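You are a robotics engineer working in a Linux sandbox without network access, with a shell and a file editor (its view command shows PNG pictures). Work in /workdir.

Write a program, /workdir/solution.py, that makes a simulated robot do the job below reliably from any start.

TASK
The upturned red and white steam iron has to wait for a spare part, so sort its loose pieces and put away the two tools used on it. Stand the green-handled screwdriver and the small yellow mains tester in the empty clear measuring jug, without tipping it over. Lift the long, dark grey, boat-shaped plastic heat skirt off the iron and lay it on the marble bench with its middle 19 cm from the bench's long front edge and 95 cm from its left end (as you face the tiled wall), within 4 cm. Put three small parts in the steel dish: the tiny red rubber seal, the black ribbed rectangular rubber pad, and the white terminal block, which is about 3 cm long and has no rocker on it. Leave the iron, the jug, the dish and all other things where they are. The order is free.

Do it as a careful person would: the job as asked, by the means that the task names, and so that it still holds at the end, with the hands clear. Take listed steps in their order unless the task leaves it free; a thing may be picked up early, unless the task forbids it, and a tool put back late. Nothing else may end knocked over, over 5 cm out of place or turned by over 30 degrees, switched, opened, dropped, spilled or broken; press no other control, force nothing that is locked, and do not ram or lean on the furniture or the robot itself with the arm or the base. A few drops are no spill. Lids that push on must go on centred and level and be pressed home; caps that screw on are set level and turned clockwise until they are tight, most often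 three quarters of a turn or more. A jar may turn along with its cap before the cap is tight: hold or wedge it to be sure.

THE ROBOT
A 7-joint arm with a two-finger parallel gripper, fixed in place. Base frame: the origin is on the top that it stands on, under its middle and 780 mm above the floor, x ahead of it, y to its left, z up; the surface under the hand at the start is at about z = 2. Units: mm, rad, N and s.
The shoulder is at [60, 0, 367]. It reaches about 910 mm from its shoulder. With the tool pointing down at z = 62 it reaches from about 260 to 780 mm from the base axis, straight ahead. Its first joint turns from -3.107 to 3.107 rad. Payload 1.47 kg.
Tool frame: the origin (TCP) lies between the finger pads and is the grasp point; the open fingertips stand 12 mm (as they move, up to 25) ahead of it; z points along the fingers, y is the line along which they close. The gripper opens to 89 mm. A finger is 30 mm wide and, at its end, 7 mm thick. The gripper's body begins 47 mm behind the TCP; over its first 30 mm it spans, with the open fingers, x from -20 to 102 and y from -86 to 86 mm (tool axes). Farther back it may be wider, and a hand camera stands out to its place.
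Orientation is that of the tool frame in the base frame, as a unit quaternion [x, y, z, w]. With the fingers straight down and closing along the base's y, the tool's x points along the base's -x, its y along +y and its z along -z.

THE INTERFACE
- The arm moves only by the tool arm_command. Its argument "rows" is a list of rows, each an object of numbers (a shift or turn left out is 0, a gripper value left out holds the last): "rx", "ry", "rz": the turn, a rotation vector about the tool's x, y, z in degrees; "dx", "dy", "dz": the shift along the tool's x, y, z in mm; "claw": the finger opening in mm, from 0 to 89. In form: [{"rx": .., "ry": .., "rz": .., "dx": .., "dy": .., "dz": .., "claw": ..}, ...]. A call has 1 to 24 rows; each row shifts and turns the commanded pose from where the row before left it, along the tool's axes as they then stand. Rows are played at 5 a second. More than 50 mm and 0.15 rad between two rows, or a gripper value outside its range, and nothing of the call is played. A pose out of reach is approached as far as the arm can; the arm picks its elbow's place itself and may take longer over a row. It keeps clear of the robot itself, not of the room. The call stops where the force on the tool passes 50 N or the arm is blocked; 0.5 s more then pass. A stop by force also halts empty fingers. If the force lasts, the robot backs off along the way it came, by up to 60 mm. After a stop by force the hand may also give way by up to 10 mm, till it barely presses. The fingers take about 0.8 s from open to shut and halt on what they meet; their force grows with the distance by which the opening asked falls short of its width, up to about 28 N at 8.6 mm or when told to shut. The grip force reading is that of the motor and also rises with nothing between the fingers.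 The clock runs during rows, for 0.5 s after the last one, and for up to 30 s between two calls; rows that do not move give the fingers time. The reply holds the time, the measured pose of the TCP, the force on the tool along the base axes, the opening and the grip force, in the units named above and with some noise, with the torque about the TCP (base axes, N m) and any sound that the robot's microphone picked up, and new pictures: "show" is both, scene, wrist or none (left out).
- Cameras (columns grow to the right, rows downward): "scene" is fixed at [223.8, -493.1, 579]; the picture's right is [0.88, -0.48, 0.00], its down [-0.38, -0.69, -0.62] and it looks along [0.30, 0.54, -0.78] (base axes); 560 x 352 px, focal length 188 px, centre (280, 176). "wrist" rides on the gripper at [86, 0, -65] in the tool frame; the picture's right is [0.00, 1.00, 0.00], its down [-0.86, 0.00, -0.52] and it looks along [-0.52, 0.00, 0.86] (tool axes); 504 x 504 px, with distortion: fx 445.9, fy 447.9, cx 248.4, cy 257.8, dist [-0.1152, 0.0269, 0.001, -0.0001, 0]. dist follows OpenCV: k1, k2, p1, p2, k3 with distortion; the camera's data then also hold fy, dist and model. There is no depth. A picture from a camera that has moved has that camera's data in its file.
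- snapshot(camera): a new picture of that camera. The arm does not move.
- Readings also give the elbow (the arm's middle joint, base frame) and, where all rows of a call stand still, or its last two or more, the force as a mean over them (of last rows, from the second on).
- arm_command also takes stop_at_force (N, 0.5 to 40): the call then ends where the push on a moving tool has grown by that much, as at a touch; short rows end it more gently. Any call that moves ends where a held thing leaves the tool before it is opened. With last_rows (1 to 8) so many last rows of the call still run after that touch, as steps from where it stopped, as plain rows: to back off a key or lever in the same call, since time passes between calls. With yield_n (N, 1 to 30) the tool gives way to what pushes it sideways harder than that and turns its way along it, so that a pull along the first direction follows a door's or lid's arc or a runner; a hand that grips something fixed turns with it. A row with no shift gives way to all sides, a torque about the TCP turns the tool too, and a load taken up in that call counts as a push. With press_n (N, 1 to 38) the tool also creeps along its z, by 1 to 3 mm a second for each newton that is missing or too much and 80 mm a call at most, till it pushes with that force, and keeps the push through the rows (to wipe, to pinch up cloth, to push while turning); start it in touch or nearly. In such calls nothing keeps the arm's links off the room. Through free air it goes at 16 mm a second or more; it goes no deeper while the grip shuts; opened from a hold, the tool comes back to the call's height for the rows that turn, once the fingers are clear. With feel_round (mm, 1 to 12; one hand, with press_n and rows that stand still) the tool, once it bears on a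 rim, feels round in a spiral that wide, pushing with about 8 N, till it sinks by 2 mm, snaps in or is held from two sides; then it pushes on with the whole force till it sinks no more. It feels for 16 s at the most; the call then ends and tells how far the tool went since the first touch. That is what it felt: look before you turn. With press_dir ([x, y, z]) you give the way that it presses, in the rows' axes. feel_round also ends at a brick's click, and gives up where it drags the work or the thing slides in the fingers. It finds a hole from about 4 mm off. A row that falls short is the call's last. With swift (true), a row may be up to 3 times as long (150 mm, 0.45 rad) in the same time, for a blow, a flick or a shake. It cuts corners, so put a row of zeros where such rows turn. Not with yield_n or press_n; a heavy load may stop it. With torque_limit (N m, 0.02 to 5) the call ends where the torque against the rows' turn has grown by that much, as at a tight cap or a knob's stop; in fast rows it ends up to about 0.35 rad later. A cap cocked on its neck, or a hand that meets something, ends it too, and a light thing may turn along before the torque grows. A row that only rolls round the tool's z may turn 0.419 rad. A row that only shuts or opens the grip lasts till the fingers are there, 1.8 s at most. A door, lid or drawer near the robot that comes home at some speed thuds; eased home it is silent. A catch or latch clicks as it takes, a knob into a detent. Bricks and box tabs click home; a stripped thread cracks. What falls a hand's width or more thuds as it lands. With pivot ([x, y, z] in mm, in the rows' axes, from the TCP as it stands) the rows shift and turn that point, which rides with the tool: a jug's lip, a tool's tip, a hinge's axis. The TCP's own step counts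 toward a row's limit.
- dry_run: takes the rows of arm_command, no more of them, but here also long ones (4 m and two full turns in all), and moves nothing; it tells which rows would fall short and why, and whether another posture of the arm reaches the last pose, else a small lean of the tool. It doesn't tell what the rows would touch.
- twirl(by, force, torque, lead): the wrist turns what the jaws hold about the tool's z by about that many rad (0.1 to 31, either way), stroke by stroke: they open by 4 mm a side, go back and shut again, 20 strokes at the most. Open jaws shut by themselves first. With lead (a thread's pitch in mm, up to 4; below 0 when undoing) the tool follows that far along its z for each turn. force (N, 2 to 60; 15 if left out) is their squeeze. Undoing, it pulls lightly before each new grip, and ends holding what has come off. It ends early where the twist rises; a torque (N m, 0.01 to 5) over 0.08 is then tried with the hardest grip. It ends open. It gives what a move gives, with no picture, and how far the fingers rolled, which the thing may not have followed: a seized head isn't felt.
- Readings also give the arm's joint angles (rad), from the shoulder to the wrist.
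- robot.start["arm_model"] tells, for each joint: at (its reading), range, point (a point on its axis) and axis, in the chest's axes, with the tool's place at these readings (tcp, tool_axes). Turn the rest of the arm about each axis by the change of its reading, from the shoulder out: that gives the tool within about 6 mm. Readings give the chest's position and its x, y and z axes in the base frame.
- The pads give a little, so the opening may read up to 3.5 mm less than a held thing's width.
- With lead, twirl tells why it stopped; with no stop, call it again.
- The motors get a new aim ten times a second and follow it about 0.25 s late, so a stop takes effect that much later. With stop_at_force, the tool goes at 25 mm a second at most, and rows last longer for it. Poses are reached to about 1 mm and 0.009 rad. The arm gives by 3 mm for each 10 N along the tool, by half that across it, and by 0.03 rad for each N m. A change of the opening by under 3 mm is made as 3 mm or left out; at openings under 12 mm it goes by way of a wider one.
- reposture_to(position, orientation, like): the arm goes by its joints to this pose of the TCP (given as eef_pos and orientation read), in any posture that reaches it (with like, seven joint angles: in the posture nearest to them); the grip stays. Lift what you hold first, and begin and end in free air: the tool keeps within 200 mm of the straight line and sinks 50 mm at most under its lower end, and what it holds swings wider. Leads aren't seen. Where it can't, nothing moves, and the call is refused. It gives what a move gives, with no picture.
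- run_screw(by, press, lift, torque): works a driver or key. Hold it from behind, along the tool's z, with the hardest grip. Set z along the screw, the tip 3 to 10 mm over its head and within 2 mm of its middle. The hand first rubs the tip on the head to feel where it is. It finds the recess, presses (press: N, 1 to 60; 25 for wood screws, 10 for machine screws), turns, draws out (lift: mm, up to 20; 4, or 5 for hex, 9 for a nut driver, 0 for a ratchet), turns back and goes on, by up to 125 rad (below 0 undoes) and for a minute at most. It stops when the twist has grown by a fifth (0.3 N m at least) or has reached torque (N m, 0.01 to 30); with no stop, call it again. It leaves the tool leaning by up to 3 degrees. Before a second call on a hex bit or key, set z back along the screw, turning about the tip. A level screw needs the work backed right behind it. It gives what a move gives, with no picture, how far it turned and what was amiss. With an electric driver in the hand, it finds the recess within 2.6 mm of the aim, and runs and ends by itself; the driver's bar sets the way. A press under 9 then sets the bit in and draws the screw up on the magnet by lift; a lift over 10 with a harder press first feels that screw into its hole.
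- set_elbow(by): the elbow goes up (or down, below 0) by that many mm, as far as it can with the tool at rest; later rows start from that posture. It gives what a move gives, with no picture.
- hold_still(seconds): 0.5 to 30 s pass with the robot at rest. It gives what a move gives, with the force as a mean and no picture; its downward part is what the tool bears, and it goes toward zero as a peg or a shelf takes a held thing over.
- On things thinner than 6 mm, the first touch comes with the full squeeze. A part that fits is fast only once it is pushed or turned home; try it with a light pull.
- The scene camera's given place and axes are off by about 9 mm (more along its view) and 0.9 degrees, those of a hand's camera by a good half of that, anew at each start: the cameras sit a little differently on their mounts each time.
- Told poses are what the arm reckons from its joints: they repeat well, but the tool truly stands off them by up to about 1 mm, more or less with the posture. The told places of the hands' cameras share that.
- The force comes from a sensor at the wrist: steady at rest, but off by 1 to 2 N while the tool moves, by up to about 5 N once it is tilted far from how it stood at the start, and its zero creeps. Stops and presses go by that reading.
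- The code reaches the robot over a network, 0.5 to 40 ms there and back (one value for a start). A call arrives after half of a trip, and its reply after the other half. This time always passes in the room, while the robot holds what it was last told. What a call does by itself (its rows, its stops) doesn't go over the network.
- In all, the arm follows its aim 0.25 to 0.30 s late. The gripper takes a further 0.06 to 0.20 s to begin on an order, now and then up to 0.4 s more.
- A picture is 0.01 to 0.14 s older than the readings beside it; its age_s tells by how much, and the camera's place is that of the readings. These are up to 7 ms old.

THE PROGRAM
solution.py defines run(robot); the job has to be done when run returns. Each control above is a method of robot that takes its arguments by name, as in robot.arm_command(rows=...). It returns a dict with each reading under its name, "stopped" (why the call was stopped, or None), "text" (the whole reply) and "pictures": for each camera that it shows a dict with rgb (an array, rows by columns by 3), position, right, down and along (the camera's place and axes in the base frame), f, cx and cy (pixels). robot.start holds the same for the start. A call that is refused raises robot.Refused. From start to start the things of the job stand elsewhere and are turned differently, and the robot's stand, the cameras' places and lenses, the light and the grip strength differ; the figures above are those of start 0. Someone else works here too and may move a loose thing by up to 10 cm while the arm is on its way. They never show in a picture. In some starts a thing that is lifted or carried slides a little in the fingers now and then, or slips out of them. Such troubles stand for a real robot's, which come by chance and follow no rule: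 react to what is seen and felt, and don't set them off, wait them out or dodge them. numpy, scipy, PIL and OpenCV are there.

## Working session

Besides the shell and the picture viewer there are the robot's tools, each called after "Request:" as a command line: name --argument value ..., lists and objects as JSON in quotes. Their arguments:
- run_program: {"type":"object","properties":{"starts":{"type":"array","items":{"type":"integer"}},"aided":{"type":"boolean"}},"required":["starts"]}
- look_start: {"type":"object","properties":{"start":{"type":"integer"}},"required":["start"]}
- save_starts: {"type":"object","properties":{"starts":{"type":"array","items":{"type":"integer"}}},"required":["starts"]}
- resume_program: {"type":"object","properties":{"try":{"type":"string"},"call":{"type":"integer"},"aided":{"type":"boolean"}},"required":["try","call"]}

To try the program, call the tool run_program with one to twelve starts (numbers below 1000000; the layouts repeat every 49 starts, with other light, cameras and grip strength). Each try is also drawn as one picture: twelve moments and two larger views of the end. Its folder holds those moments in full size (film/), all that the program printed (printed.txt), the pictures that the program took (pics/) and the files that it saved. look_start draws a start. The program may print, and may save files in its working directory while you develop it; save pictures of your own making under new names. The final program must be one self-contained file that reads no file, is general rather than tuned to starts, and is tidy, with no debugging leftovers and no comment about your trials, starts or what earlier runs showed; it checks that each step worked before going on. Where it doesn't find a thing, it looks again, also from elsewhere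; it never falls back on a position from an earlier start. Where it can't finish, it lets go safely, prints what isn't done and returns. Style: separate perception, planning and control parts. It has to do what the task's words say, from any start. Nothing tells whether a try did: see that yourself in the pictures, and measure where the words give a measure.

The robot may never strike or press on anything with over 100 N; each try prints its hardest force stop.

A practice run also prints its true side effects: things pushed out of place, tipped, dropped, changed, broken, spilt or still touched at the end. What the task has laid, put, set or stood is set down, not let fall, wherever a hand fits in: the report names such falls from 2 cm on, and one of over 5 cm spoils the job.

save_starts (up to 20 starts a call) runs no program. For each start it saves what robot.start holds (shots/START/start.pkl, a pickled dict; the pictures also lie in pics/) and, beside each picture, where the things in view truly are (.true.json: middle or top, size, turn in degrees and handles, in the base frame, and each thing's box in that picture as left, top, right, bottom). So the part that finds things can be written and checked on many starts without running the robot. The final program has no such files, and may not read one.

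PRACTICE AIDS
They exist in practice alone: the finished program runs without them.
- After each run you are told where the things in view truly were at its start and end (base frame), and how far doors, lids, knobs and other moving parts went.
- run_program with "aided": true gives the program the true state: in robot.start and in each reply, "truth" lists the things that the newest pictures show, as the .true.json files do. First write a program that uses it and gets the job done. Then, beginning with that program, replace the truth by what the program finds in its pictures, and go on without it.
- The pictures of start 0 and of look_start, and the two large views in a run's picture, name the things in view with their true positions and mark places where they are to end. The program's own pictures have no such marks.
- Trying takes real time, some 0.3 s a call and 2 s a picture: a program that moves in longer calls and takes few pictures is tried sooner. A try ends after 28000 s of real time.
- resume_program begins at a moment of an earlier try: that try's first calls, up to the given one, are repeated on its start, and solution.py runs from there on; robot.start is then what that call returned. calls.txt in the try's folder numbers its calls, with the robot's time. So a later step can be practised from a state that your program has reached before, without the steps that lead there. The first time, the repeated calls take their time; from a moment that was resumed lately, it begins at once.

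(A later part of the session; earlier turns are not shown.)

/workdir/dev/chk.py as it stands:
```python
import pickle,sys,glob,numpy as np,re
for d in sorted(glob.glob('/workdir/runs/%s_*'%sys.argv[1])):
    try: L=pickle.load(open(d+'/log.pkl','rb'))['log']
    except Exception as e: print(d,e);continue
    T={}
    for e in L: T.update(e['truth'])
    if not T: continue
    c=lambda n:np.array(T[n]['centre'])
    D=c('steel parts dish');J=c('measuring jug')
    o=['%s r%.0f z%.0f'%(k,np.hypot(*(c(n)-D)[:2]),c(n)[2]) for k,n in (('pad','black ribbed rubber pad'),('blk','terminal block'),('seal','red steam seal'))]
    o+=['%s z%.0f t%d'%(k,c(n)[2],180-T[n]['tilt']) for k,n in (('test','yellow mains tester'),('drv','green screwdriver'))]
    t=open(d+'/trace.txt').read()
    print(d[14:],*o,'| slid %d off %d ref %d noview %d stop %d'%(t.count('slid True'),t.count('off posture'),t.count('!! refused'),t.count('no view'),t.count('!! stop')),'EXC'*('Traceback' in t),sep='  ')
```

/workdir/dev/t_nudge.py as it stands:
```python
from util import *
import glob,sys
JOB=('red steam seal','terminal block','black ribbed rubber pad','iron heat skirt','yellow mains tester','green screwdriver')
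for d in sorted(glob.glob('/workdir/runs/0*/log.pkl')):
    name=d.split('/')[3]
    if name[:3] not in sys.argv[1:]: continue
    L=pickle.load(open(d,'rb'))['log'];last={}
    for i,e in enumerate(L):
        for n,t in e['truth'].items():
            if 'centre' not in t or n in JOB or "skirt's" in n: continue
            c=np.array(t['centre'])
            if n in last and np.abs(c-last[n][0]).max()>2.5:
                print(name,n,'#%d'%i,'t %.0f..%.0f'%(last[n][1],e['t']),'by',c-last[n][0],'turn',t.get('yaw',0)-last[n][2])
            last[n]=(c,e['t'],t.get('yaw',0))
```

View /workdir/view/log.png

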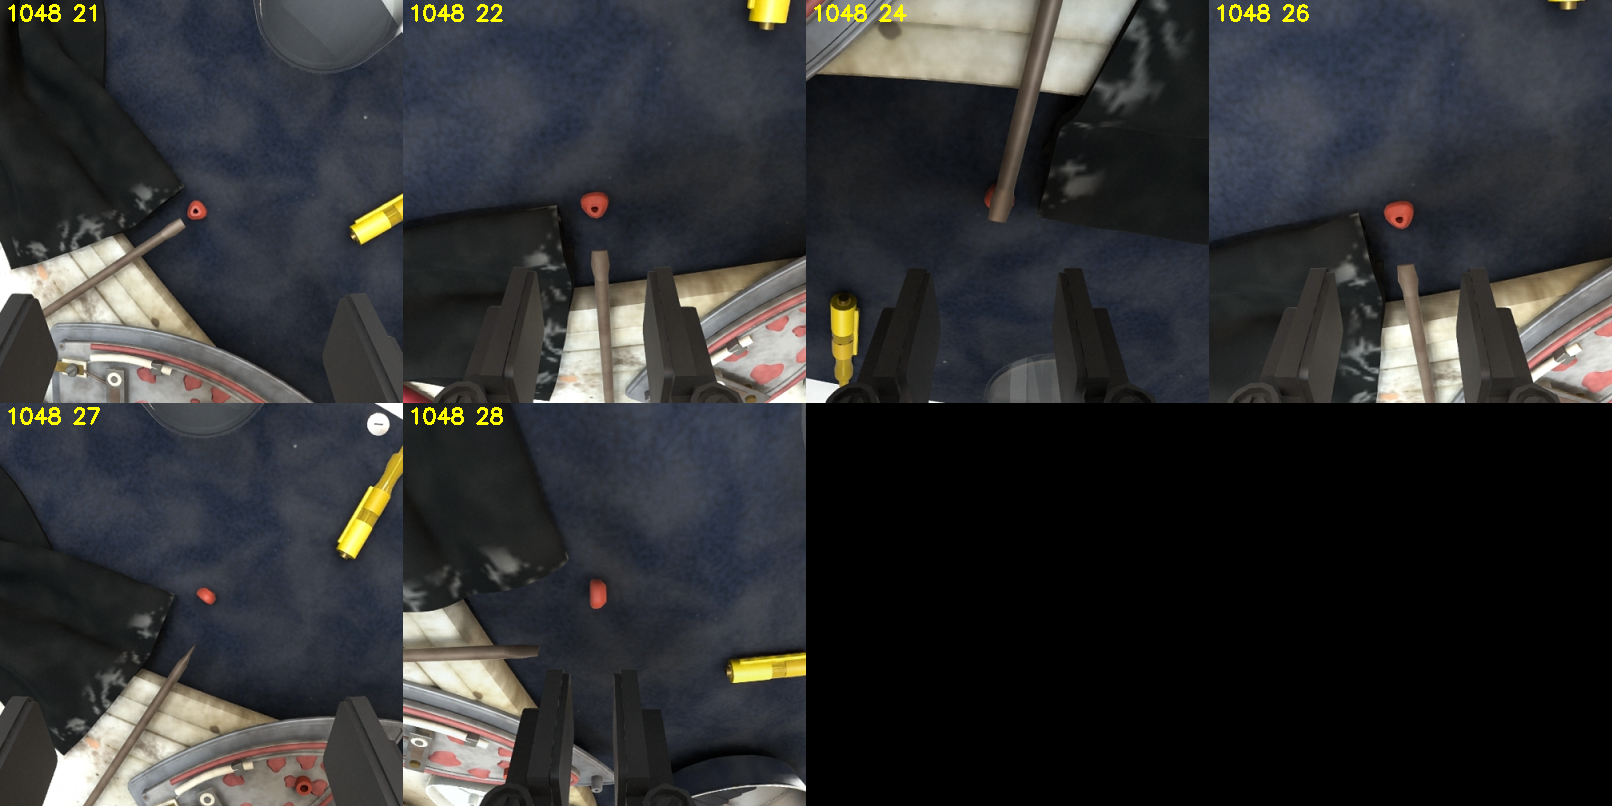

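Request:
run_program --starts '[1047,1040,1050,1051,1052,1053,1054,1055,1056,1057,1058,1059]' --aided true

```text
start 1047: the program ran to its end; ended at 334 s after 235 calls; force stops 0; side effects: none; picture: runs/055_start1047/film.png
truly, at the start (base frame, mm): green screwdriver middle [443.0, 70.0, 17.0], turned 90.0 degrees; measuring jug middle [893.0, -75.0, 75.0], turned 0.0 degrees; yellow mains tester middle [725.0, -71.0, 9.0], turned 0.0 degrees; iron heat skirt middle [584.0, 332.0, 161.0], turned 147.0 degrees; bench front strip top [700.0, -243.0, 0.0], turned 0.0 degrees; red steam seal middle [761.0, 8.0, 6.0], turned 173.0 degrees; steel parts dish middle [560.0, -20.0, 23.0], turned 0.0 degrees; black ribbed rubber pad middle [632.0, -199.0, 6.0], turned 158.0 degrees; terminal block middle [674.0, 45.0, 8.0], turned 80.0 degrees; skirt's neutral contact middle [649.0, 266.0, 153.0], slid to -0.0 (shut 0.0, open 2.0); skirt's live contact middle [670.0, 300.0, 153.0], slid to -0.0 (shut 0.0, open 2.0); bit case lid middle [450.0, 229.0, 39.0], turned to -0.0 degrees (shut 0.0, open 165.0); screwdriver bit case middle [442.0, 226.0, 30.0], turned 27.0 degrees; small screw middle [504.0, 194.0, 29.0], turned -150.0 degrees; large fibre router back antenna middle [420.0, 424.0, 90.0], turned to 17.7 degrees (shut 18.0, open 95.0); black cord clamp middle [517.0, 250.0, 29.0], turned 41.0 degrees
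truly, at the end (base frame, mm): green screwdriver middle [870.0, -62.0, 107.0], turned -70.0 degrees; measuring jug middle [893.0, -75.0, 75.0], turned 0.0 degrees; yellow mains tester middle [908.0, -88.0, 70.0], turned -120.0 degrees; iron heat skirt middle [600.0, -187.0, 13.0], turned 174.0 degrees; bench front strip top [700.0, -243.0, 0.0], turned 0.0 degrees; steel parts dish middle [560.0, -20.0, 23.0], turned 0.0 degrees; black ribbed rubber pad middle [586.0, -23.0, 22.0], turned -90.0 degrees; terminal block middle [538.0, -2.0, 22.0], turned 0.0 degrees; skirt's live contact middle [692.0, -177.0, 5.0], slid to -0.0 (shut 0.0, open 2.0); black rag middle [975.0, 126.0, 19.0], its own corners [[810.0, 112.0, 5.0], [1125.0, 36.0, 5.0], [1124.0, 156.0, 5.0], [832.0, 229.0, 29.0]], 56% lying open; iron soleplate middle [685.0, 163.0, 35.0], turned -123.0 degrees; small screw middle [877.0, 226.0, 29.0], turned -50.0 degrees
truly, parts that move: skirt's neutral contact slides from 0 (shut) to 2 (open) mm: -0 at the start, -0 to -0 on the way, -0 at the end; skirt's live contact slides from 0 (shut) to 2 (open) mm: -0 at the start, -0 to -0 on the way, -0 at the end; bit case lid turns from 0 (shut) to 165 (open) degrees: -0 at the start, -0 to -0 on the way, -0 at the end; large fibre router back antenna turns from 18 (shut) to 95 (open) degrees: 17.7 at the start, 17.7 to 17.7 on the way, 17.7 at the end; round modem antenna turns from 85 (shut) to 95 (open) degrees: 85.1 at the start, 85.1 to 85.1 on the way, 85.1 at the end; steel terminal screw turns from 0 (shut) to 1080 (open) degrees: 0 at the start, 0 to 0 on the way, 0 at the end; pliers handle turns from 0 (shut) to 32 (open) degrees: 0 at the start, 0 to 0 on the way, 0 at the end; brass terminal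 screw turns from 0 (shut) to 1080 (open) degrees: 360 at the start, 360 to 360 on the way, 360 at the end
334 All is put away. cpu 55

start 1040: the program ran to its end; ended at 386 s after 264 calls; force stops 1, the hardest at 50 N; side effects: none; picture: runs/055_start1040/film.png
truly, at the start (base frame, mm): green screwdriver middle [393.0, 70.0, 17.0], turned 90.0 degrees; measuring jug middle [843.0, -75.0, 75.0], turned 0.0 degrees; yellow mains tester middle [675.0, -71.0, 9.0], turned 0.0 degrees; iron heat skirt middle [534.0, 332.0, 161.0], turned 147.0 degrees; bench front strip top [650.0, -243.0, 0.0], turned 0.0 degrees; red steam seal middle [694.0, 97.0, 6.0], turned -177.0 degrees; steel parts dish middle [485.0, -50.0, 23.0], turned -9.0 degrees; black ribbed rubber pad middle [831.0, -229.0, 6.0], turned -138.0 degrees; terminal block middle [625.0, 25.0, 8.0], turned 123.0 degrees
truly, at the end (base frame, mm): green screwdriver middle [841.0, -69.0, 105.0], turned -57.0 degrees; measuring jug middle [843.0, -74.0, 75.0], turned -1.0 degrees; yellow mains tester middle [856.0, -88.0, 69.0], turned -122.0 degrees; iron heat skirt middle [548.0, -191.0, 13.0], turned 179.0 degrees; bench front strip top [650.0, -243.0, 0.0], turned 0.0 degrees; steel parts dish middle [485.0, -50.0, 23.0], turned -9.0 degrees; black ribbed rubber pad middle [503.0, -45.0, 22.0], turned -97.0 degrees; terminal block middle [455.0, -39.0, 22.0], turned -3.0 degrees; skirt's live contact middle [638.0, -172.0, 5.0], slid to -0.0 (shut 0.0, open 2.0); black rag middle [925.0, 126.0, 19.0], its own corners [[760.0, 112.0, 5.0], [1075.0, 36.0, 5.0], [1074.0, 156.0, 5.0], [782.0, 229.0, 29.0]], 56% lying open; iron soleplate middle [635.0, 163.0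, 35.0], turned -123.0 degrees; steel terminal screw middle [693.0, 217.0, 43.0], turned to 0.0 degrees (shut 0.0, open 1080.0); small screw middle [827.0, 226.0, 29.0], turned -50.0 degrees
truly, parts that move: skirt's neutral contact slides from 0 (shut) to 2 (open) mm: -0 at the start, -0 to -0 on the way, -0 at the end; skirt's live contact slides from 0 (shut) to 2 (open) mm: -0 at the start, -0 to -0 on the way, -0 at the end; round modem antenna turns from 85 (shut) to 95 (open) degrees: 85.1 at the start, 85.1 to 85.1 on the way, 85.1 at the end; large fibre router back antenna turns from 18 (shut) to 95 (open) degrees: 17.7 at the start, 17.7 to 17.7 on the way, 17.7 at the end; bit case lid turns from 0 (shut) to 165 (open) degrees: -0 at the start, -0 to -0 on the way, -0 at the end; pliers handle turns from 0 (shut) to 32 (open) degrees: 0 at the start, 0 to 0 on the way, 0 at the end; steel terminal screw turns from 0 (shut) to 1080 (open) degrees: 0 at the start, 0 to 0 on the way, 0 at the end; large fibre router front antenna turns from 4 (shut) to 95 (open) degrees: 4.4 at the start, 4.4 to 4.4 on the way, 4.4 at the end
93 the fingers did not close on the white terminal block, but to 0 mm | 121 the white terminal block slipped from the fingers | 188 the yellow mains tester slipped from the fingers | 386 All is put away. cpu 65

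start 1050: the program ran to its end; ended at 334 s after 235 calls; force stops 0; side effects: none; picture: runs/055_start1050/film.png
truly, at the start (base frame, mm): green screwdriver middle [443.0, 70.0, 17.0], turned 90.0 degrees; measuring jug middle [893.0, -75.0, 75.0], turned 0.0 degrees; yellow mains tester middle [725.0, -71.0, 9.0], turned 0.0 degrees; iron heat skirt middle [584.0, 332.0, 161.0], turned 147.0 degrees; bench front strip top [700.0, -243.0, 0.0], turned 0.0 degrees; red steam seal middle [591.0, 76.0, 6.0], turned 127.0 degrees; steel parts dish middle [560.0, -20.0, 23.0], turned 0.0 degrees; black ribbed rubber pad middle [842.0, -222.0, 6.0], turned -43.0 degrees; terminal block middle [792.0, 34.0, 8.0], turned 44.0 degrees; skirt's neutral contact middle [649.0, 266.0, 153.0], slid to -0.0 (shut 0.0, open 2.0); skirt's live contact middle [670.0, 300.0, 153.0], slid to -0.0 (shut 0.0, open 2.0); large fibre router back antenna middle [420.0, 424.0, 90.0], turned to 17.7 degrees (shut 18.0, open 95.0); steam iron housing middle [616.0, 351.0, 87.0], turned 156.0 degrees; bit case lid middle [450.0, 229.0, 39.0], turned to -0.0 degrees (shut 0.0, open 165.0); screwdriver bit case middle [442.0, 226.0, 30.0], turned 27.0 degrees; black cord clamp middle [517.0, 250.0, 29.0], turned 41.0 degrees
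truly, at the end (base frame, mm): green screwdriver middle [857.0, -67.0, 105.0], turned -158.0 degrees; measuring jug middle [893.0, -75.0, 75.0], turned 0.0 degrees; yellow mains tester middle [881.0, -77.0, 51.0], turned -72.0 degrees; iron heat skirt middle [598.0, -186.0, 13.0], turned 174.0 degrees; bench front strip top [700.0, -243.0, 0.0], turned 0.0 degrees; steel parts dish middle [560.0, -20.0, 23.0], turned 0.0 degrees; black ribbed rubber pad middle [584.0, -20.0, 22.0], turned -91.0 degrees; terminal block middle [538.0, -37.0, 22.0], turned -179.0 degrees; skirt's live contact middle [690.0, -175.0, 5.0], slid to -0.0 (shut 0.0, open 2.0); black rag middle [975.0, 126.0, 19.0], its own corners [[810.0, 112.0, 5.0], [1125.0, 36.0, 5.0], [1124.0, 156.0, 5.0], [832.0, 229.0, 29.0]], 56% lying open; iron soleplate middle [685.0, 163.0, 35.0], turned -123.0 degrees
truly, parts that move: skirt's neutral contact slides from 0 (shut) to 2 (open) mm: -0 at the start, -0 to -0 on the way, -0 at the end; skirt's live contact slides from 0 (shut) to 2 (open) mm: -0 at the start, -0 to -0 on the way, -0 at the end; large fibre router back antenna turns from 18 (shut) to 95 (open) degrees: 17.7 at the start, 17.7 to 17.7 on the way, 17.7 at the end; bit case lid turns from 0 (shut) to 165 (open) degrees: -0 at the start, -0 to -0 on the way, -0 at the end; round modem antenna turns from 85 (shut) to 95 (open) degrees: 85.1 at the start, 85.1 to 85.1 on the way, 85.1 at the end; pliers handle turns from 0 (shut) to 32 (open) degrees: 0 at the start, 0 to 0 on the way, 0 at the end; steel terminal screw turns from 0 (shut) to 1080 (open) degrees: 0 at the start, 0 to 0 on the way, 0 at the end; fan motor shaft turns from 0 (shut) to 360 (open) degrees: -0 at the start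, -0 to -0 on the way, -0 at the end
334 All is put away. cpu 47

start 1051: the program ran to its end; ended at 372 s after 248 calls; force stops 0; side effects: none; picture: runs/055_start1051/film.png
truly, at the start (base frame, mm): green screwdriver middle [363.0, 90.0, 17.0], turned 45.0 degrees; measuring jug middle [579.0, -331.0, 75.0], turned -45.0 degrees; yellow mains tester middle [463.0, -209.0, 9.0], turned -45.0 degrees; iron heat skirt middle [648.0, 175.0, 161.0], turned 102.0 degrees; bench front strip top [323.0, -313.0, 0.0], turned -45.0 degrees; red steam seal middle [545.0, -82.0, 6.0], turned 175.0 degrees; steel parts dish middle [349.0, -70.0, 23.0], turned -136.0 degrees; black ribbed rubber pad middle [467.0, -462.0, 6.0], turned 137.0 degrees; skirt's neutral contact middle [647.0, 83.0, 153.0], slid to -0.0 (shut 0.0, open 2.0); skirt's live contact middle [686.0, 92.0, 153.0], slid to -0.0 (shut 0.0, open 2.0); large fibre router back antenna middle [596.0, 356.0, 90.0], turned to 17.7 degrees (shut 18.0, open 95.0); bit case lid middle [480.0, 197.0, 39.0], turned to -0.0 degrees (shut 0.0, open 165.0); screwdriver bit case middle [472.0, 201.0, 30.0], turned -18.0 degrees; steam iron housing middle [684.0, 166.0, 87.0], turned 111.0 degrees; small screw middle [494.0, 135.0, 29.0], turned 165.0 degrees; black cord clamp middle [542.0, 165.0, 29.0], turned -4.0 degrees
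truly, at the end (base frame, mm): green screwdriver middle [567.0, -334.0, 105.0], turned 177.0 degrees; measuring jug middle [579.0, -331.0, 75.0], turned -45.0 degrees; yellow mains tester middle [596.0, -305.0, 70.0], turned -60.0 degrees; iron heat skirt middle [282.0, -214.0, 13.0], turned 128.0 degrees; bench front strip top [323.0, -313.0, 0.0], turned -45.0 degrees; steel parts dish middle [349.0, -70.0, 23.0], turned -136.0 degrees; black ribbed rubber pad middle [369.0, -60.0, 22.0], turned -60.0 degrees; black rag middle [778.0, -246.0, 19.0], its own corners [[652.0, -140.0, 5.0], [821.0, -416.0, 5.0], [905.0, -331.0, 5.0], [750.0, -72.0, 29.0]], 56% lying open; iron soleplate middle [599.0, -15.0, 35.0], turned -168.0 degrees; small screw middle [780.0, -106.0, 29.0], turned -95.0 degrees
truly, parts that move: skirt's neutral contact slides from 0 (shut) to 2 (open) mm: -0 at the start, -0 to -0 on the way, -0 at the end; skirt's live contact slides from 0 (shut) to 2 (open) mm: -0 at the start, -0 to -0 on the way, -0 at the end; large fibre router back antenna turns from 18 (shut) to 95 (open) degrees: 17.7 at the start, 17.7 to 17.7 on the way, 17.7 at the end; bit case lid turns from 0 (shut) to 165 (open) degrees: -0 at the start, -0 to -0 on the way, -0 at the end; round modem antenna turns from 85 (shut) to 95 (open) degrees: 85.1 at the start, 85.1 to 85.1 on the way, 85.1 at the end; steel terminal screw turns from 0 (shut) to 1080 (open) degrees: 0 at the start, 0 to 0 on the way, 0 at the end; top right small parts cabinet drawer slides from 0 (shut) to 125 (open) mm: 0 at the start, 0 to 0 on the way, 0 at the end; large fibre router power button slides from 0 (shut) to 2 (open) mm: -0 at the start, -0 to -0 on the way, -0 at the end
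372 All is put away. cpu 61

start 1052: the program ran to its end; ended at 397 s after 270 calls; force stops 0; side effects: none; picture: runs/055_start1052/film.png
truly, at the start (base frame, mm): green screwdriver middle [393.0, 70.0, 17.0], turned 90.0 degrees; measuring jug middle [843.0, -75.0, 75.0], turned 0.0 degrees; yellow mains tester middle [675.0, -71.0, 9.0], turned 0.0 degrees; iron heat skirt middle [534.0, 332.0, 161.0], turned 147.0 degrees; bench front strip top [650.0, -243.0, 0.0], turned 0.0 degrees; red steam seal middle [717.0, 50.0, 6.0], turned 50.0 degrees; steel parts dish middle [510.0, -20.0, 23.0], turned 0.0 degrees; black ribbed rubber pad middle [820.0, -301.0, 6.0], turned 96.0 degrees; terminal block middle [625.0, 50.0, 8.0], turned 60.0 degrees
truly, at the end (base frame, mm): green screwdriver middle [809.0, -81.0, 103.0], turned -115.0 degrees; measuring jug middle [843.0, -75.0, 75.0], turned 0.0 degrees; yellow mains tester middle [856.0, -57.0, 70.0], turned -60.0 degrees; iron heat skirt middle [549.0, -186.0, 13.0], turned 172.0 degrees; bench front strip top [650.0, -243.0, 0.0], turned 0.0 degrees; steel parts dish middle [510.0, -20.0, 23.0], turned 0.0 degrees; black ribbed rubber pad middle [526.0, -1.0, 22.0], turned 150.0 degrees; terminal block middle [515.0, -48.0, 22.0], turned 60.0 degrees; skirt's live contact middle [641.0, -179.0, 5.0], slid to -0.0 (shut 0.0, open 2.0); black rag middle [925.0, 126.0, 19.0], its own corners [[760.0, 112.0, 5.0], [1075.0, 36.0, 5.0], [1074.0, 156.0, 5.0], [782.0, 229.0, 29.0]], 56% lying open; iron soleplate middle [635.0, 163.0, 35.0], turned -123.0 degrees; small screw middle [827.0, 226.0, 29.0], turned -50.0 degrees
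truly, parts that move: skirt's neutral contact slides from 0 (shut) to 2 (open) mm: -0 at the start, -0 to -0 on the way, -0 at the end; skirt's live contact slides from 0 (shut) to 2 (open) mm: -0 at the start, -0 to -0 on the way, -0 at the end; round modem antenna turns from 85 (shut) to 95 (open) degrees: 85.1 at the start, 85.1 to 85.1 on the way, 85.1 at the end; large fibre router back antenna turns from 18 (shut) to 95 (open) degrees: 17.7 at the start, 17.7 to 17.7 on the way, 17.7 at the end; bit case lid turns from 0 (shut) to 165 (open) degrees: -0 at the start, -0 to -0 on the way, -0 at the end; pliers handle turns from 0 (shut) to 32 (open) degrees: 0 at the start, 0 to 0 on the way, 0 at the end; steel terminal screw turns from 0 (shut) to 1080 (open) degrees: 0 at the start, 0 to 0 on the way, 0 at the end; large fibre router front antenna turns from 4 (shut) to 95 (open) degrees: 4.4 at the start, 4.4 to 4.4 on the way, 4.4 at the end
225 the fingers met something over the green screwdriver | 264 the green screwdriver slipped from the fingers | 397 All is put away. cpu 71

start 1053: the program ran to its end; ended at 369 s after 252 calls; force stops 0; side effects: none; picture: runs/055_start1053/film.png
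truly, at the start (base frame, mm): green screwdriver middle [443.0, 70.0, 17.0], turned 90.0 degrees; measuring jug middle [893.0, -75.0, 75.0], turned 0.0 degrees; yellow mains tester middle [725.0, -71.0, 9.0], turned 0.0 degrees; iron heat skirt middle [584.0, 332.0, 161.0], turned 147.0 degrees; bench front strip top [700.0, -243.0, 0.0], turned 0.0 degrees; red steam seal middle [764.0, -9.0, 6.0], turned 66.0 degrees; steel parts dish middle [560.0, -20.0, 23.0], turned 0.0 degrees; black ribbed rubber pad middle [831.0, -264.0, 6.0], turned 93.0 degrees; terminal block middle [679.0, -35.0, 8.0], turned 158.0 degrees
truly, at the end (base frame, mm): green screwdriver middle [859.0, -69.0, 103.0], turned -65.0 degrees; measuring jug middle [893.0, -75.0, 75.0], turned 0.0 degrees; yellow mains tester middle [907.0, -89.0, 70.0], turned -120.0 degrees; iron heat skirt middle [603.0, -182.0, 13.0], turned 172.0 degrees; bench front strip top [700.0, -243.0, 0.0], turned 0.0 degrees; steel parts dish middle [560.0, -20.0, 23.0], turned 0.0 degrees; black ribbed rubber pad middle [582.0, -21.0, 22.0], turned 89.0 degrees; terminal block middle [533.0, 1.0, 22.0], turned 0.0 degrees; skirt's live contact middle [695.0, -175.0, 5.0], slid to -0.0 (shut 0.0, open 2.0); black rag middle [975.0, 126.0, 19.0], its own corners [[810.0, 112.0, 5.0], [1125.0, 36.0, 5.0], [1124.0, 156.0, 5.0], [832.0, 229.0, 29.0]], 56% lying open; iron soleplate middle [685.0, 163.0, 35.0], turned -123.0 degrees; small screw middle [877.0, 226.0, 29.0], turned -50.0 degrees
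truly, parts that move: skirt's neutral contact slides from 0 (shut) to 2 (open) mm: -0 at the start, -0 to -0 on the way, -0 at the end; skirt's live contact slides from 0 (shut) to 2 (open) mm: -0 at the start, -0 to -0 on the way, -0 at the end; round modem antenna turns from 85 (shut) to 95 (open) degrees: 85.1 at the start, 85.1 to 85.1 on the way, 85.1 at the end; large fibre router back antenna turns from 18 (shut) to 95 (open) degrees: 17.7 at the start, 17.7 to 17.7 on the way, 17.7 at the end; bit case lid turns from 0 (shut) to 165 (open) degrees: -0 at the start, -0 to -0 on the way, -0 at the end; steel terminal screw turns from 0 (shut) to 1080 (open) degrees: 0 at the start, 0 to 0 on the way, 0 at the end; pliers handle turns from 0 (shut) to 32 (open) degrees: 0 at the start, 0 to 0 on the way, 0 at the end; large fibre router front antenna turns from 4 (shut) to 95 (open) degrees: 4.4 at the start, 4.4 to 4.4 on the way, 4.4 at the end
61 the fingers did not close on the black rubber pad, but to 0 mm | 368 All is put away. cpu 55

start 1054: the program ran to its end; ended at 322 s after 229 calls; force stops 0; side effects: none; picture: runs/055_start1054/film.png
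truly, at the start (base frame, mm): green screwdriver middle [443.0, 70.0, 17.0], turned 90.0 degrees; measuring jug middle [893.0, -75.0, 75.0], turned 0.0 degrees; yellow mains tester middle [725.0, -71.0, 9.0], turned 0.0 degrees; iron heat skirt middle [584.0, 332.0, 161.0], turned 147.0 degrees; bench front strip top [700.0, -243.0, 0.0], turned 0.0 degrees; red steam seal middle [783.0, -71.0, 6.0], turned 60.0 degrees; steel parts dish middle [560.0, -20.0, 23.0], turned 0.0 degrees; black ribbed rubber pad middle [618.0, -251.0, 6.0], turned 77.0 degrees; terminal block middle [716.0, 104.0, 8.0], turned 114.0 degrees
truly, at the end (base frame, mm): green screwdriver middle [891.0, -81.0, 105.0], turned -123.0 degrees; measuring jug middle [893.0, -75.0, 75.0], turned 0.0 degrees; yellow mains tester middle [909.0, -61.0, 70.0], turned -67.0 degrees; iron heat skirt middle [603.0, -186.0, 13.0], turned 173.0 degrees; bench front strip top [700.0, -243.0, 0.0], turned 0.0 degrees; steel parts dish middle [560.0, -20.0, 23.0], turned 0.0 degrees; black ribbed rubber pad middle [584.0, -22.0, 22.0], turned 90.0 degrees; terminal block middle [532.0, 7.0, 22.0], turned 90.0 degrees; skirt's live contact middle [694.0, -176.0, 5.0], slid to -0.0 (shut 0.0, open 2.0); black rag middle [975.0, 126.0, 19.0], its own corners [[810.0, 112.0, 5.0], [1125.0, 36.0, 5.0], [1124.0, 156.0, 5.0], [832.0, 229.0, 29.0]], 56% lying open; iron soleplate middle [685.0, 163.0, 35.0], turned -123.0 degrees
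truly, parts that move: skirt's neutral contact slides from 0 (shut) to 2 (open) mm: -0 at the start, -0 to -0 on the way, -0 at the end; skirt's live contact slides from 0 (shut) to 2 (open) mm: -0 at the start, -0 to -0 on the way, -0 at the end; round modem antenna turns from 85 (shut) to 95 (open) degrees: 85.1 at the start, 85.1 to 85.1 on the way, 85.1 at the end; large fibre router back antenna turns from 18 (shut) to 95 (open) degrees: 17.7 at the start, 17.7 to 17.7 on the way, 17.7 at the end; bit case lid turns from 0 (shut) to 165 (open) degrees: -0 at the start, -0 to -0 on the way, -0 at the end; pliers handle turns from 0 (shut) to 32 (open) degrees: 0 at the start, 0 to 0 on the way, 0 at the end; steel terminal screw turns from 0 (shut) to 1080 (open) degrees: 0 at the start, 0 to 0 on the way, 0 at the end; brass terminal screw turns from 0 (shut) to 1080 (open) degrees: 360 at the start, 360 to 360 on the way, 360 at the end
322 All is put away. cpu 49

start 1055: the program ran to its end; ended at 342 s after 234 calls; force stops 0; side effects: none; picture: runs/055_start1055/film.png
truly, at the start (base frame, mm): green screwdriver middle [393.0, 70.0, 17.0], turned 90.0 degrees; measuring jug middle [843.0, -75.0, 75.0], turned 0.0 degrees; yellow mains tester middle [675.0, -71.0, 9.0], turned 0.0 degrees; iron heat skirt middle [534.0, 332.0, 161.0], turned 147.0 degrees; bench front strip top [650.0, -243.0, 0.0], turned 0.0 degrees; red steam seal middle [623.0, 83.0, 6.0], turned -95.0 degrees; steel parts dish middle [510.0, -20.0, 23.0], turned 0.0 degrees; black ribbed rubber pad middle [829.0, -251.0, 6.0], turned 6.0 degrees; terminal block middle [665.0, 61.0, 8.0], turned -70.0 degrees
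truly, at the end (base frame, mm): green screwdriver middle [842.0, -80.0, 105.0], turned -123.0 degrees; measuring jug middle [843.0, -75.0, 75.0], turned 0.0 degrees; yellow mains tester middle [855.0, -58.0, 70.0], turned -60.0 degrees; iron heat skirt middle [551.0, -183.0, 13.0], turned 173.0 degrees; bench front strip top [650.0, -243.0, 0.0], turned 0.0 degrees; steel parts dish middle [510.0, -20.0, 23.0], turned 0.0 degrees; black ribbed rubber pad middle [533.0, -19.0, 22.0], turned 90.0 degrees; terminal block middle [487.0, 1.0, 22.0], turned 180.0 degrees; skirt's live contact middle [643.0, -175.0, 5.0], slid to -0.0 (shut 0.0, open 2.0); black rag middle [925.0, 126.0, 19.0], its own corners [[760.0, 112.0, 5.0], [1075.0, 36.0, 5.0], [1074.0, 156.0, 5.0], [782.0, 229.0, 29.0]], 56% lying open; iron soleplate middle [635.0, 163.0, 35.0], turned -123.0 degrees
truly, parts that move: skirt's neutral contact slides from 0 (shut) to 2 (open) mm: -0 at the start, -0 to -0 on the way, -0 at the end; skirt's live contact slides from 0 (shut) to 2 (open) mm: -0 at the start, -0 to -0 on the way, -0 at the end; round modem antenna turns from 85 (shut) to 95 (open) degrees: 85.1 at the start, 85.1 to 85.1 on the way, 85.1 at the end; large fibre router back antenna turns from 18 (shut) to 95 (open) degrees: 17.7 at the start, 17.7 to 17.7 on the way, 17.7 at the end; bit case lid turns from 0 (shut) to 165 (open) degrees: -0 at the start, -0 to -0 on the way, -0 at the end; pliers handle turns from 0 (shut) to 32 (open) degrees: 0 at the start, 0 to 0 on the way, 0 at the end; steel terminal screw turns from 0 (shut) to 1080 (open) degrees: 0 at the start, 0 to 0 on the way, 0 at the end; brass terminal screw turns from 0 (shut) to 1080 (open) degrees: 360 at the start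, 360 to 360 on the way, 360 at the end
53 the fingers did not close on the black rubber pad, but to 0 mm | 342 All is put away. cpu 54

start 1056: the program ran to its end; ended at 434 s after 280 calls; force stops 0; side effects: none; picture: runs/055_start1056/film.png
truly, at the start (base frame, mm): green screwdriver middle [363.0, 89.0, 17.0], turned 45.0 degrees; measuring jug middle [579.0, -331.0, 75.0], turned -45.0 degrees; yellow mains tester middle [463.0, -209.0, 9.0], turned -45.0 degrees; iron heat skirt middle [648.0, 175.0, 161.0], turned 102.0 degrees; bench front strip top [323.0, -313.0, 0.0], turned -45.0 degrees; red steam seal middle [486.0, 9.0, 6.0], turned 6.0 degrees; steel parts dish middle [382.0, -57.0, 23.0], turned -45.0 degrees; black ribbed rubber pad middle [412.0, -482.0, 6.0], turned -166.0 degrees; terminal block middle [517.0, -111.0, 8.0], turned -160.0 degrees; skirt's neutral contact middle [647.0, 83.0, 153.0], slid to -0.0 (shut 0.0, open 2.0); skirt's live contact middle [686.0, 92.0, 153.0], slid to -0.0 (shut 0.0, open 2.0); iron heel cover middle [556.0, 70.0, 34.0], turned -67.0 degrees
truly, at the end (base frame, mm): green screwdriver middle [581.0, -326.0, 105.0], turned -123.0 degrees; measuring jug middle [579.0, -331.0, 75.0], turned -45.0 degrees; yellow mains tester middle [596.0, -305.0, 70.0], turned -60.0 degrees; iron heat skirt middle [295.0, -202.0, 13.0], turned 128.0 degrees; bench front strip top [323.0, -313.0, 0.0], turned -45.0 degrees; steel parts dish middle [382.0, -57.0, 23.0], turned -45.0 degrees; black ribbed rubber pad middle [404.0, -60.0, 22.0], turned -90.0 degrees; terminal block middle [358.0, -75.0, 22.0], turned -180.0 degrees; black rag middle [778.0, -247.0, 19.0], its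 own corners [[652.0, -140.0, 5.0], [821.0, -417.0, 5.0], [905.0, -331.0, 5.0], [750.0, -73.0, 29.0]], 56% lying open; iron soleplate middle [599.0, -16.0, 35.0], turned -168.0 degrees; small screw middle [780.0, -106.0, 29.0], turned -95.0 degrees
truly, parts that move: skirt's neutral contact slides from 0 (shut) to 2 (open) mm: -0 at the start, -0 to -0 on the way, -0 at the end; skirt's live contact slides from 0 (shut) to 2 (open) mm: -0 at the start, -0 to -0 on the way, -0 at the end; large fibre router back antenna turns from 18 (shut) to 95 (open) degrees: 17.7 at the start, 17.7 to 17.7 on the way, 17.7 at the end; round modem antenna turns from 85 (shut) to 95 (open) degrees: 85.1 at the start, 85.1 to 85.1 on the way, 85.1 at the end; bit case lid turns from 0 (shut) to 165 (open) degrees: -0 at the start, -0 to -0 on the way, -0 at the end; steel terminal screw turns from 0 (shut) to 1080 (open) degrees: 0 at the start, 0 to 0 on the way, 0 at the end; large fibre router power button slides from 0 (shut) to 2 (open) mm: -0 at the start, -0 to -0 on the way, -0 at the end; large fibre router front antenna turns from 4 (shut) to 95 (open) degrees: 4.4 at the start, 4.4 to 4.4 on the way, 4.4 at the end
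140 the red rubber seal is not seen where it was | 434 All is put away. cpu 90

start 1057: the program ran to its end; ended at 495 s after 318 calls; force stops 0; side effects: none; picture: runs/055_start1057/film.png
truly, at the start (base frame, mm): green screwdriver middle [363.0, 89.0, 17.0], turned 45.0 degrees; measuring jug middle [579.0, -331.0, 75.0], turned -45.0 degrees; yellow mains tester middle [463.0, -209.0, 9.0], turned -45.0 degrees; iron heat skirt middle [648.0, 175.0, 161.0], turned 102.0 degrees; bench front strip top [323.0, -313.0, 0.0], turned -45.0 degrees; red steam seal middle [607.0, -243.0, 6.0], turned 156.0 degrees; steel parts dish middle [308.0, -13.0, 23.0], turned 47.0 degrees; black ribbed rubber pad middle [525.0, -418.0, 6.0], turned -40.0 degrees; terminal block middle [560.0, -85.0, 8.0], turned -89.0 degrees
truly, at the end (base frame, mm): green screwdriver middle [582.0, -317.0, 105.0], turned -58.0 degrees; measuring jug middle [579.0, -331.0, 75.0], turned -45.0 degrees; yellow mains tester middle [570.0, -352.0, 69.0], turned 180.0 degrees; iron heat skirt middle [297.0, -199.0, 13.0], turned 129.0 degrees; bench front strip top [323.0, -313.0, 0.0], turned -45.0 degrees; steel parts dish middle [308.0, -13.0, 23.0], turned 47.0 degrees; black ribbed rubber pad middle [301.0, -8.0, 22.0], turned 60.0 degrees; terminal block middle [347.0, -23.0, 22.0], turned -30.0 degrees; black rag middle [778.0, -247.0, 19.0], its own corners [[652.0, -140.0, 5.0], [821.0, -417.0, 5.0], [905.0, -331.0, 5.0], [750.0, -73.0, 29.0]], 56% lying open; iron soleplate middle [599.0, -16.0, 35.0], turned -168.0 degrees; small screw middle [780.0, -106.0, 29.0], turned -95.0 degrees
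truly, parts that move: steel terminal screw turns from 0 (shut) to 1080 (open) degrees: 0 at the start, 0 to 0 on the way, 0 at the end; brass terminal screw turns from 0 (shut) to 1080 (open) degrees: 360 at the start, 360 to 360 on the way, 360 at the end; bit case lid turns from 0 (shut) to 165 (open) degrees: -0 at the start, -0 to -0 on the way, -0 at the end; large fibre router back antenna turns from 18 (shut) to 95 (open) degrees: 17.7 at the start, 17.7 to 17.7 on the way, 17.7 at the end; round modem antenna turns from 85 (shut) to 95 (open) degrees: 85.1 at the start, 85.1 to 85.1 on the way, 85.1 at the end; skirt's neutral contact slides from 0 (shut) to 2 (open) mm: -0 at the start, -0 to -0 on the way, -0 at the end; skirt's live contact slides from 0 (shut) to 2 (open) mm: -0 at the start, -0 to -0 on the way, -0 at the end; top right small parts cabinet drawer slides from 0 (shut) to 125 (open) mm: 0 at the start, 0 to 0 on the way, 0 at the end
279 the green screwdriver slipped from the fingers | 323 the green screwdriver slipped from the fingers | 358 the fingers met something over the green screwdriver | 494 All is put away. cpu 115

start 1058: the program ran to its end; ended at 342 s after 234 calls; force stops 0; side effects: none; picture: runs/055_start1058/film.png
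truly, at the start (base frame, mm): green screwdriver middle [393.0, 70.0, 17.0], turned 90.0 degrees; measuring jug middle [843.0, -75.0, 75.0], turned 0.0 degrees; yellow mains tester middle [675.0, -71.0, 9.0], turned 0.0 degrees; iron heat skirt middle [534.0, 332.0, 161.0], turned 147.0 degrees; bench front strip top [650.0, -243.0, 0.0], turned 0.0 degrees; steel parts dish middle [510.0, -20.0, 23.0], turned 0.0 degrees; black ribbed rubber pad middle [696.0, -324.0, 6.0], turned -125.0 degrees; terminal block middle [632.0, 65.0, 8.0], turned 167.0 degrees
truly, at the end (base frame, mm): green screwdriver middle [805.0, -84.0, 105.0], turned -88.0 degrees; measuring jug middle [843.0, -75.0, 75.0], turned 0.0 degrees; yellow mains tester middle [854.0, -59.0, 69.0], turned -60.0 degrees; iron heat skirt middle [546.0, -181.0, 13.0], turned 4.0 degrees; bench front strip top [650.0, -243.0, 0.0], turned 0.0 degrees; steel parts dish middle [510.0, -20.0, 23.0], turned 0.0 degrees; black ribbed rubber pad middle [533.0, -18.0, 22.0], turned -90.0 degrees; terminal block middle [478.0, 0.0, 22.0], turned 90.0 degrees; black rag middle [925.0, 126.0, 19.0], its own corners [[760.0, 112.0, 5.0], [1075.0, 36.0, 5.0], [1074.0, 156.0, 5.0], [782.0, 229.0, 29.0]], 56% lying open; iron soleplate middle [635.0, 163.0, 35.0], turned -123.0 degrees
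truly, parts that move: skirt's neutral contact slides from 0 (shut) to 2 (open) mm: -0 at the start, -0 to -0 on the way, -0 at the end; skirt's live contact slides from 0 (shut) to 2 (open) mm: -0 at the start, -0 to -0 on the way, -0 at the end; round modem antenna turns from 85 (shut) to 95 (open) degrees: 85.1 at the start, 85.1 to 85.1 on the way, 85.1 at the end; large fibre router back antenna turns from 18 (shut) to 95 (open) degrees: 17.7 at the start, 17.7 to 17.7 on the way, 17.7 at the end; bit case lid turns from 0 (shut) to 165 (open) degrees: -0 at the start, -0 to -0 on the way, -0 at the end; pliers handle turns from 0 (shut) to 32 (open) degrees: 0 at the start, 0 to 0 on the way, 0 at the end; steel terminal screw turns from 0 (shut) to 1080 (open) degrees: 0 at the start, 0 to 0 on the way, 0 at the end; brass terminal screw turns from 0 (shut) to 1080 (open) degrees: 360 at the start, 360 to 360 on the way, 360 at the end
342 All is put away. cpu 55

start 1059: the program ran to its end; ended at 353 s after 232 calls; force stops 0; side effects: none; picture: runs/055_start1059/film.png
truly, at the start (base frame, mm): green screwdriver middle [193.0, 320.0, 17.0], turned 90.0 degrees; measuring jug middle [643.0, 175.0, 75.0], turned 0.0 degrees; yellow mains tester middle [475.0, 179.0, 9.0], turned 0.0 degrees; iron heat skirt middle [334.0, 582.0, 161.0], turned 147.0 degrees; bench front strip top [450.0, 7.0, 0.0], turned 0.0 degrees; red steam seal middle [330.0, 306.0, 6.0], turned -10.0 degrees; steel parts dish middle [256.0, 209.0, 23.0], turned 180.0 degrees; black ribbed rubber pad middle [578.0, -14.0, 6.0], turned 139.0 degrees; terminal block middle [402.0, 257.0, 8.0], turned -21.0 degrees; skirt's neutral contact middle [399.0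, 516.0, 153.0], slid to -0.0 (shut 0.0, open 2.0); skirt's live contact middle [420.0, 550.0, 153.0], slid to -0.0 (shut 0.0, open 2.0); iron heel cover middle [343.0, 442.0, 34.0], turned -22.0 degrees
truly, at the end (base frame, mm): green screwdriver middle [642.0, 171.0, 105.0], turned -123.0 degrees; measuring jug middle [643.0, 175.0, 75.0], turned 0.0 degrees; yellow mains tester middle [628.0, 207.0, 70.0], turned 0.0 degrees; iron heat skirt middle [346.0, 62.0, 13.0], turned 180.0 degrees; bench front strip top [450.0, 7.0, 0.0], turned 0.0 degrees; steel parts dish middle [256.0, 209.0, 23.0], turned 180.0 degrees; black ribbed rubber pad middle [278.0, 210.0, 22.0], turned 90.0 degrees; terminal block middle [235.0, 231.0, 22.0], turned 0.0 degrees; skirt's live contact middle [436.0, 81.0, 5.0], slid to -0.0 (shut 0.0, open 2.0); black rag middle [725.0, 376.0, 19.0], its own corners [[560.0, 362.0, 5.0], [875.0, 286.0, 5.0], [874.0, 406.0, 5.0], [582.0, 479.0, 29.0]], 56% lying open; iron soleplate middle [435.0, 413.0, 35.0], turned -123.0 degrees
truly, parts that move: skirt's neutral contact slides from 0 (shut) to 2 (open) mm: -0 at the start, -0 to -0 on the way, -0 at the end; skirt's live contact slides from 0 (shut) to 2 (open) mm: -0 at the start, -0 to -0 on the way, -0 at the end; bit case lid turns from 0 (shut) to 165 (open) degrees: -0 at the start, -0 to -0 on the way, -0 at the end; large fibre router back antenna turns from 18 (shut) to 95 (open) degrees: 17.7 at the start, 17.7 to 17.7 on the way, 17.7 at the end; steel terminal screw turns from 0 (shut) to 1080 (open) degrees: 0 at the start, 0 to 0 on the way, 0 at the end; brass terminal screw turns from 0 (shut) to 1080 (open) degrees: 360 at the start, 360 to 360 on the way, 360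 at the end; pliers handle turns from 0 (shut) to 32 (open) degrees: 0 at the start, 0 to 0 on the way, 0 at the end; large fibre router front antenna turns from 4 (shut) to 95 (open) degrees: 4.4 at the start, 4.4 to 4.4 on the way, 4.4 at the end
353 All is put away. cpu 67
```

```bash
cd /workdir; python3 dev/chk.py 055 | cut -c1-140; cd dev; python3 t_nudge.py 055 | grep -v "small screw"; cd ..; grep -B7 -A7 '!! stop' runs/055_start1040/trace.txt | cut -c1-190 | head -70
```

```text
055_start1040  pad r19 z22  blk r32 z22  seal r39 z20  test z69 t17  drv z105 t31  | slid 0 off 0 ref 0 noview 0 stop 3  
055_start1047  pad r26 z22  blk r28 z22  seal r30 z20  test z70 t16  drv z107 t31  | slid 0 off 0 ref 0 noview 0 stop 0  
055_start1050  pad r24 z22  blk r28 z22  seal r31 z20  test z51 t47  drv z105 t33  | slid 0 off 0 ref 0 noview 0 stop 0  
055_start1051  pad r22 z22  blk r28 z22  seal r29 z20  test z70 t16  drv z105 t31  | slid 0 off 1 ref 0 noview 0 stop 0  
055_start1052  pad r25 z22  blk r28 z22  seal r32 z20  test z70 t15  drv z103 t34  | slid 0 off 1 ref 0 noview 0 stop 1  
055_start1053  pad r22 z22  blk r34 z22  seal r31 z20  test z70 t16  drv z103 t34  | slid 0 off 0 ref 0 noview 0 stop 0  
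055_start1054  pad r24 z22  blk r39 z22  seal r29 z20  test z70 t15  drv z105 t31  | slid 0 off 0 ref 0 noview 0 stop 0  
055_start1055  pad r23 z22  blk r31 z22  seal r38 z20  test z70 t16  drv z105 t31  | slid 0 off 0 ref 0 noview 0 stop 0  
055_start1056  pad r22 z22  blk r30 z22  seal r29 z20  test z70 t16  drv z105 t31  | slid 2 off 2 ref 0 noview 0 stop 0  
055_start1057  pad r9 z22  blk r40 z22  seal r40 z20  test z69 t17  drv z105 t31  | slid 0 off 2 ref 0 noview 0 stop 2  
055_start1058  pad r23 z22  blk r38 z22  seal r33 z20  test z69 t17  drv z105 t32  | slid 0 off 0 ref 0 noview 0 stop 0  
055_start1059  pad r22 z22  blk r30 z22  seal r26 z20  test z70 t16  drv z105 t31  | slid 0 off 2 ref 0 noview 0 stop 0  
   93 >> the fingers did not close on the white terminal block, but to 0 mm
   97 sight white #17 x1: (724 38 2) 116° m0.47 ERR (1 1) 
   97   grasps 3 (0, 4.0, 0.3) 
  105   follow #18: (723 37 2) 117° m0.58 ERR (0 0) 
  110   down p(723 37 27) z(0 0 -100) x(-45 89 0) c2.4 q(3 54 -0 73 -0 53 -113) short 0.1 
  112   holds w 17.2 
  118   follow #19: (486 -48 2) 0° m0.02 ERR (1 2) 
  119   !! stop stopped in row 4: the held thing left the tool; the commanded pose is now the measured one (456 -38 74) f [0.2, -0.1, 0.2]
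  121 >> the white terminal block slipped from the fingers
  129 sight white #20 x1: None 
  132 sight steel dish #21 x1: (484 -48 2) 0° m-0.03 ERR (-1 2) 
  132   in dish #21 white: (-29 11 14) m0.29 
  135 sight red #22 x1: (694 98 2) -110° m0.48 ERR (-0 1) 
  135   grasps 3 (0, 4.0, 0.3) 
  143   follow #23: (693 98 2) 155° m0.51 ERR (-1 1) 
  147   down p(693 95 29) z(1 14 -99) x(-9 -99 -14) c3.4 q(6 47 -1 85 12 47 92) short 0.2 
  150   holds w 13.2 
  153   follow #24: (483 -50 2) 0° m-0.03 ERR (-2 0) 
  158   !! stop stopped in row 6: the force on the tool passed its limit at 50 N (the readings are from af (451 -74 43) f [0.1, 0.3, 2.0]
  158   down p(452 -74 44) z(10 10 -99) x(-70 -70 -14) c2.4 q(-9 16 -1 146 28 15 98) short -0.8 
  166 sight steel dish #25 x1: (484 -48 2) 0° m-0.03 ERR (-1 2) 
  166   in dish #25 red: (-31 -23 14) m0.47 
  170   space yellow (675 -70 6) tilt 96 m0.44 ends (12 2) raised False true ([675.0, -71.0, 9.0], 90)
  170 sight yellow #27 x2: (674 -70 9) -91° m0.46 ERR (-1 1) 
  170   grasps 2 (0, 4.0, 0.3) [6s]
  180   follow #28: (674 -70 9) -91° m0.40 ERR (-1 1) 
  184   down p(675 -16 30) z(-1 -64 -77) x(-1 -77 64) c3.0 q(14 57 3 75 -44 69 131) short -0.2 
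  186   slide #29 yellow 0 true 1
  187   !! stop stopped in row 4: the held thing left the tool; the commanded pose is now the measured one (675 -15 85) f [0.1, -0.1, -0.3]
  188 >> the yellow mains tester slipped from the fingers
  193   space yellow (674 -68 7) tilt 96 m0.40 ends (14 3) raised False true ([675.0, -68.0, 9.0], 90)
  193 sight yellow #31 x2: (675 -68 9) -89° m0.44 ERR (-0 0) 
  193   grasps 2 (0, 4.0, 0.3) [6s]
  204   follow #32: (674 -68 9) -89° m0.42 ERR (-1 0) 
  209   down p(674 -13 30) z(1 -64 -77) x(1 -77 64) c3.0 q(14 56 3 77 -44 68 131) short 0.2 
  211   slide #33 yellow 0 true 1
```

```bash
cd /workdir; grep -A9 "sight yellow" runs/055_start1050/trace.txt | cut -c1-170; grep "in jug" runs/055_start1050/trace.txt; echo; for s in 1053 1055; do grep -B3 -A1 "did not close" runs/055_start$s/trace.txt | cut -c1-150; done; echo; awk '$1>=255 && $1<=420' runs/055_start1057/trace.txt | cut -c1-170
```

```text
  158 sight yellow #24 x2: (726 -71 9) -91° m0.40 ERR (1 0) 
  158   grasps 2 (0, 4.0, 0.3) [5s]
  169   follow #25: (726 -71 9) -91° m0.37 ERR (1 -0) 
  173   down p(726 -17 30) z(-1 -64 -77) x(-1 -77 64) c6.8 q(14 70 2 50 -41 77 122) short 0.5 
  175   slide #26 yellow 0 true -0
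  176   holds w 12.8 [5s]
  180 sight measuring jug #27 x1: (892 -74 2) -1° m0.26 ERR (-1 1) 
  195   down p(891 -58 127) z(58 4 -82) x(-79 -21 -57) c3.8 q(-4 59 -2 47 11 39 156) short 1.0 
  207 sight measuring jug #30 x2: (894 -74 2) 0° m0.39 ERR (1 1) 
  207   in jug #30 yellow: tilt 39 {'centre': [880.0, -70.0, 51.0], 'tilt': 133} 
  207   in jug #30 yellow: tilt 39 {'centre': [880.0, -70.0, 51.0], 'tilt': 133} 
  272   in jug #38 green: tilt 25 {'centre': [857.0, -67.0, 105.0], 'tilt': 147} 
  334   in jug #49 yellow: tilt 39 {'centre': [881.0, -77.0, 51.0], 'tilt': 133} 
  334   in jug #49 green: tilt 24 {'centre': [857.0, -67.0, 105.0], 'tilt': 147} 

   46   grasps 3 (0, 4.0, 0.3) 
   50   follow #12: (829 -261 0) -87° m0.35 ERR (-2 3) 
   55   down p(829 -261 21) z(64 4 -77) x(76 5 64) c8.3 q(-27 63 10 74 51 12 -76) short -0.6 
   61 >> the fingers did not close on the black rubber pad, but to 0 mm
   64 sight black #13 x1: (796 -172 0) 96° m0.23 ERR (-2 0) 
   39   grasps 3 (0, 4.0, 0.3) 
   44   follow #12: (829 -251 0) 6° m0.33 ERR (-0 0) 
   49   down p(824 -251 28) z(53 6 -85) x(84 10 53) c3.7 q(-23 62 3 70 33 22 -56) short 0.3 
   53 >> the fingers did not close on the black rubber pad, but to 0 mm
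   56 sight black #13 x1: (776 -263 0) 6° m0.29 ERR (1 -1) 

  268   !! off posture (4 2 24 154 -28 49 -69) want (46 5 7 159 -59 36 -28) 
  271   follow #35: (364 91 16) -45° m0.31 ERR (1 2) 
  275   down p(309 145 30) z(45 -45 -77) x(-54 54 -64) c4.4 q(55 12 7 154 -60 47 -17) short 0.3 
  277   slide #36 green -4 true 1
  278   !! stop stopped in row 4: the held thing left the tool; the commanded pose is now the measured one (309 144 84) f [0.0, -0.5, 0.0]
  279 >> the green screwdriver slipped from the fingers
  289   space green (367 90 11) tilt 92 m0.38 ends (16 12) raised False true ([364.0, 89.0, 17.0], 90)
  289 sight green #38 x2: (366 91 16) -45° m0.32 ERR (2 2) 
  289   grasps 8 (0, 4.0, 0.3) [17s]
  315   follow #39: (363 91 16) -45° m0.55 ERR (-1 2) 
  319   down p(308 146 30) z(35 -35 -87) x(-61 61 -50) c3.5 q(46 5 7 159 -59 36 -28) short 0.7 
  321   slide #40 green 4 true 1
  322   !! stop stopped in row 4: the held thing left the tool; the commanded pose is now the measured one (307 145 85) f [-0.3, -0.3, 0.2]
  323 >> the green screwdriver slipped from the fingers
  333   space green (363 91 15) tilt 88 m0.38 ends (11 14) raised False true ([362.0, 90.0, 17.0], 90)
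  333 sight green #42 x2: (364 92 16) -47° m0.30 ERR (2 2) 
  333   grasps 8 (0, 4.0, 0.3) [12s]
  353   follow #43: (357 92 16) -47° m0.52 ERR (24 -0) 
  356   down p(303 149 30) z(34 -37 -87) x(-59 63 -50) c3.4 q(46 6 7 158 -58 37 -28) short 29.3 
  358 >> the fingers met something over the green screwdriver
  368   space green (332 94 18) tilt 87 m0.35 ends (12 18) raised False true ([331.0, 93.0, 17.0], 90)
  368 sight green #45 x2: (333 94 16) -47° m0.27 ERR (2 1) 
  368   grasps 8 (0, 4.0, 0.3) [12s]
  388   follow #46: (333 94 16) -47° m0.27 ERR (2 1) 
  392   down p(280 152 30) z(34 -37 -87) x(-59 63 -50) c3.8 q(51 4 8 160 -53 38 -25) short 0.3 
  394   slide #47 green 0 true 0
  395   holds w 29.3 [12s]
  399 sight measuring jug #48 x1: (581 -332 2) -45° m0.39 ERR (2 -1) 
  417   down p(603 -304 197) z(60 35 -72) x(62 36 69) c2.0 q(-38 19 -4 98 51 60 -97) short 6.0 
```

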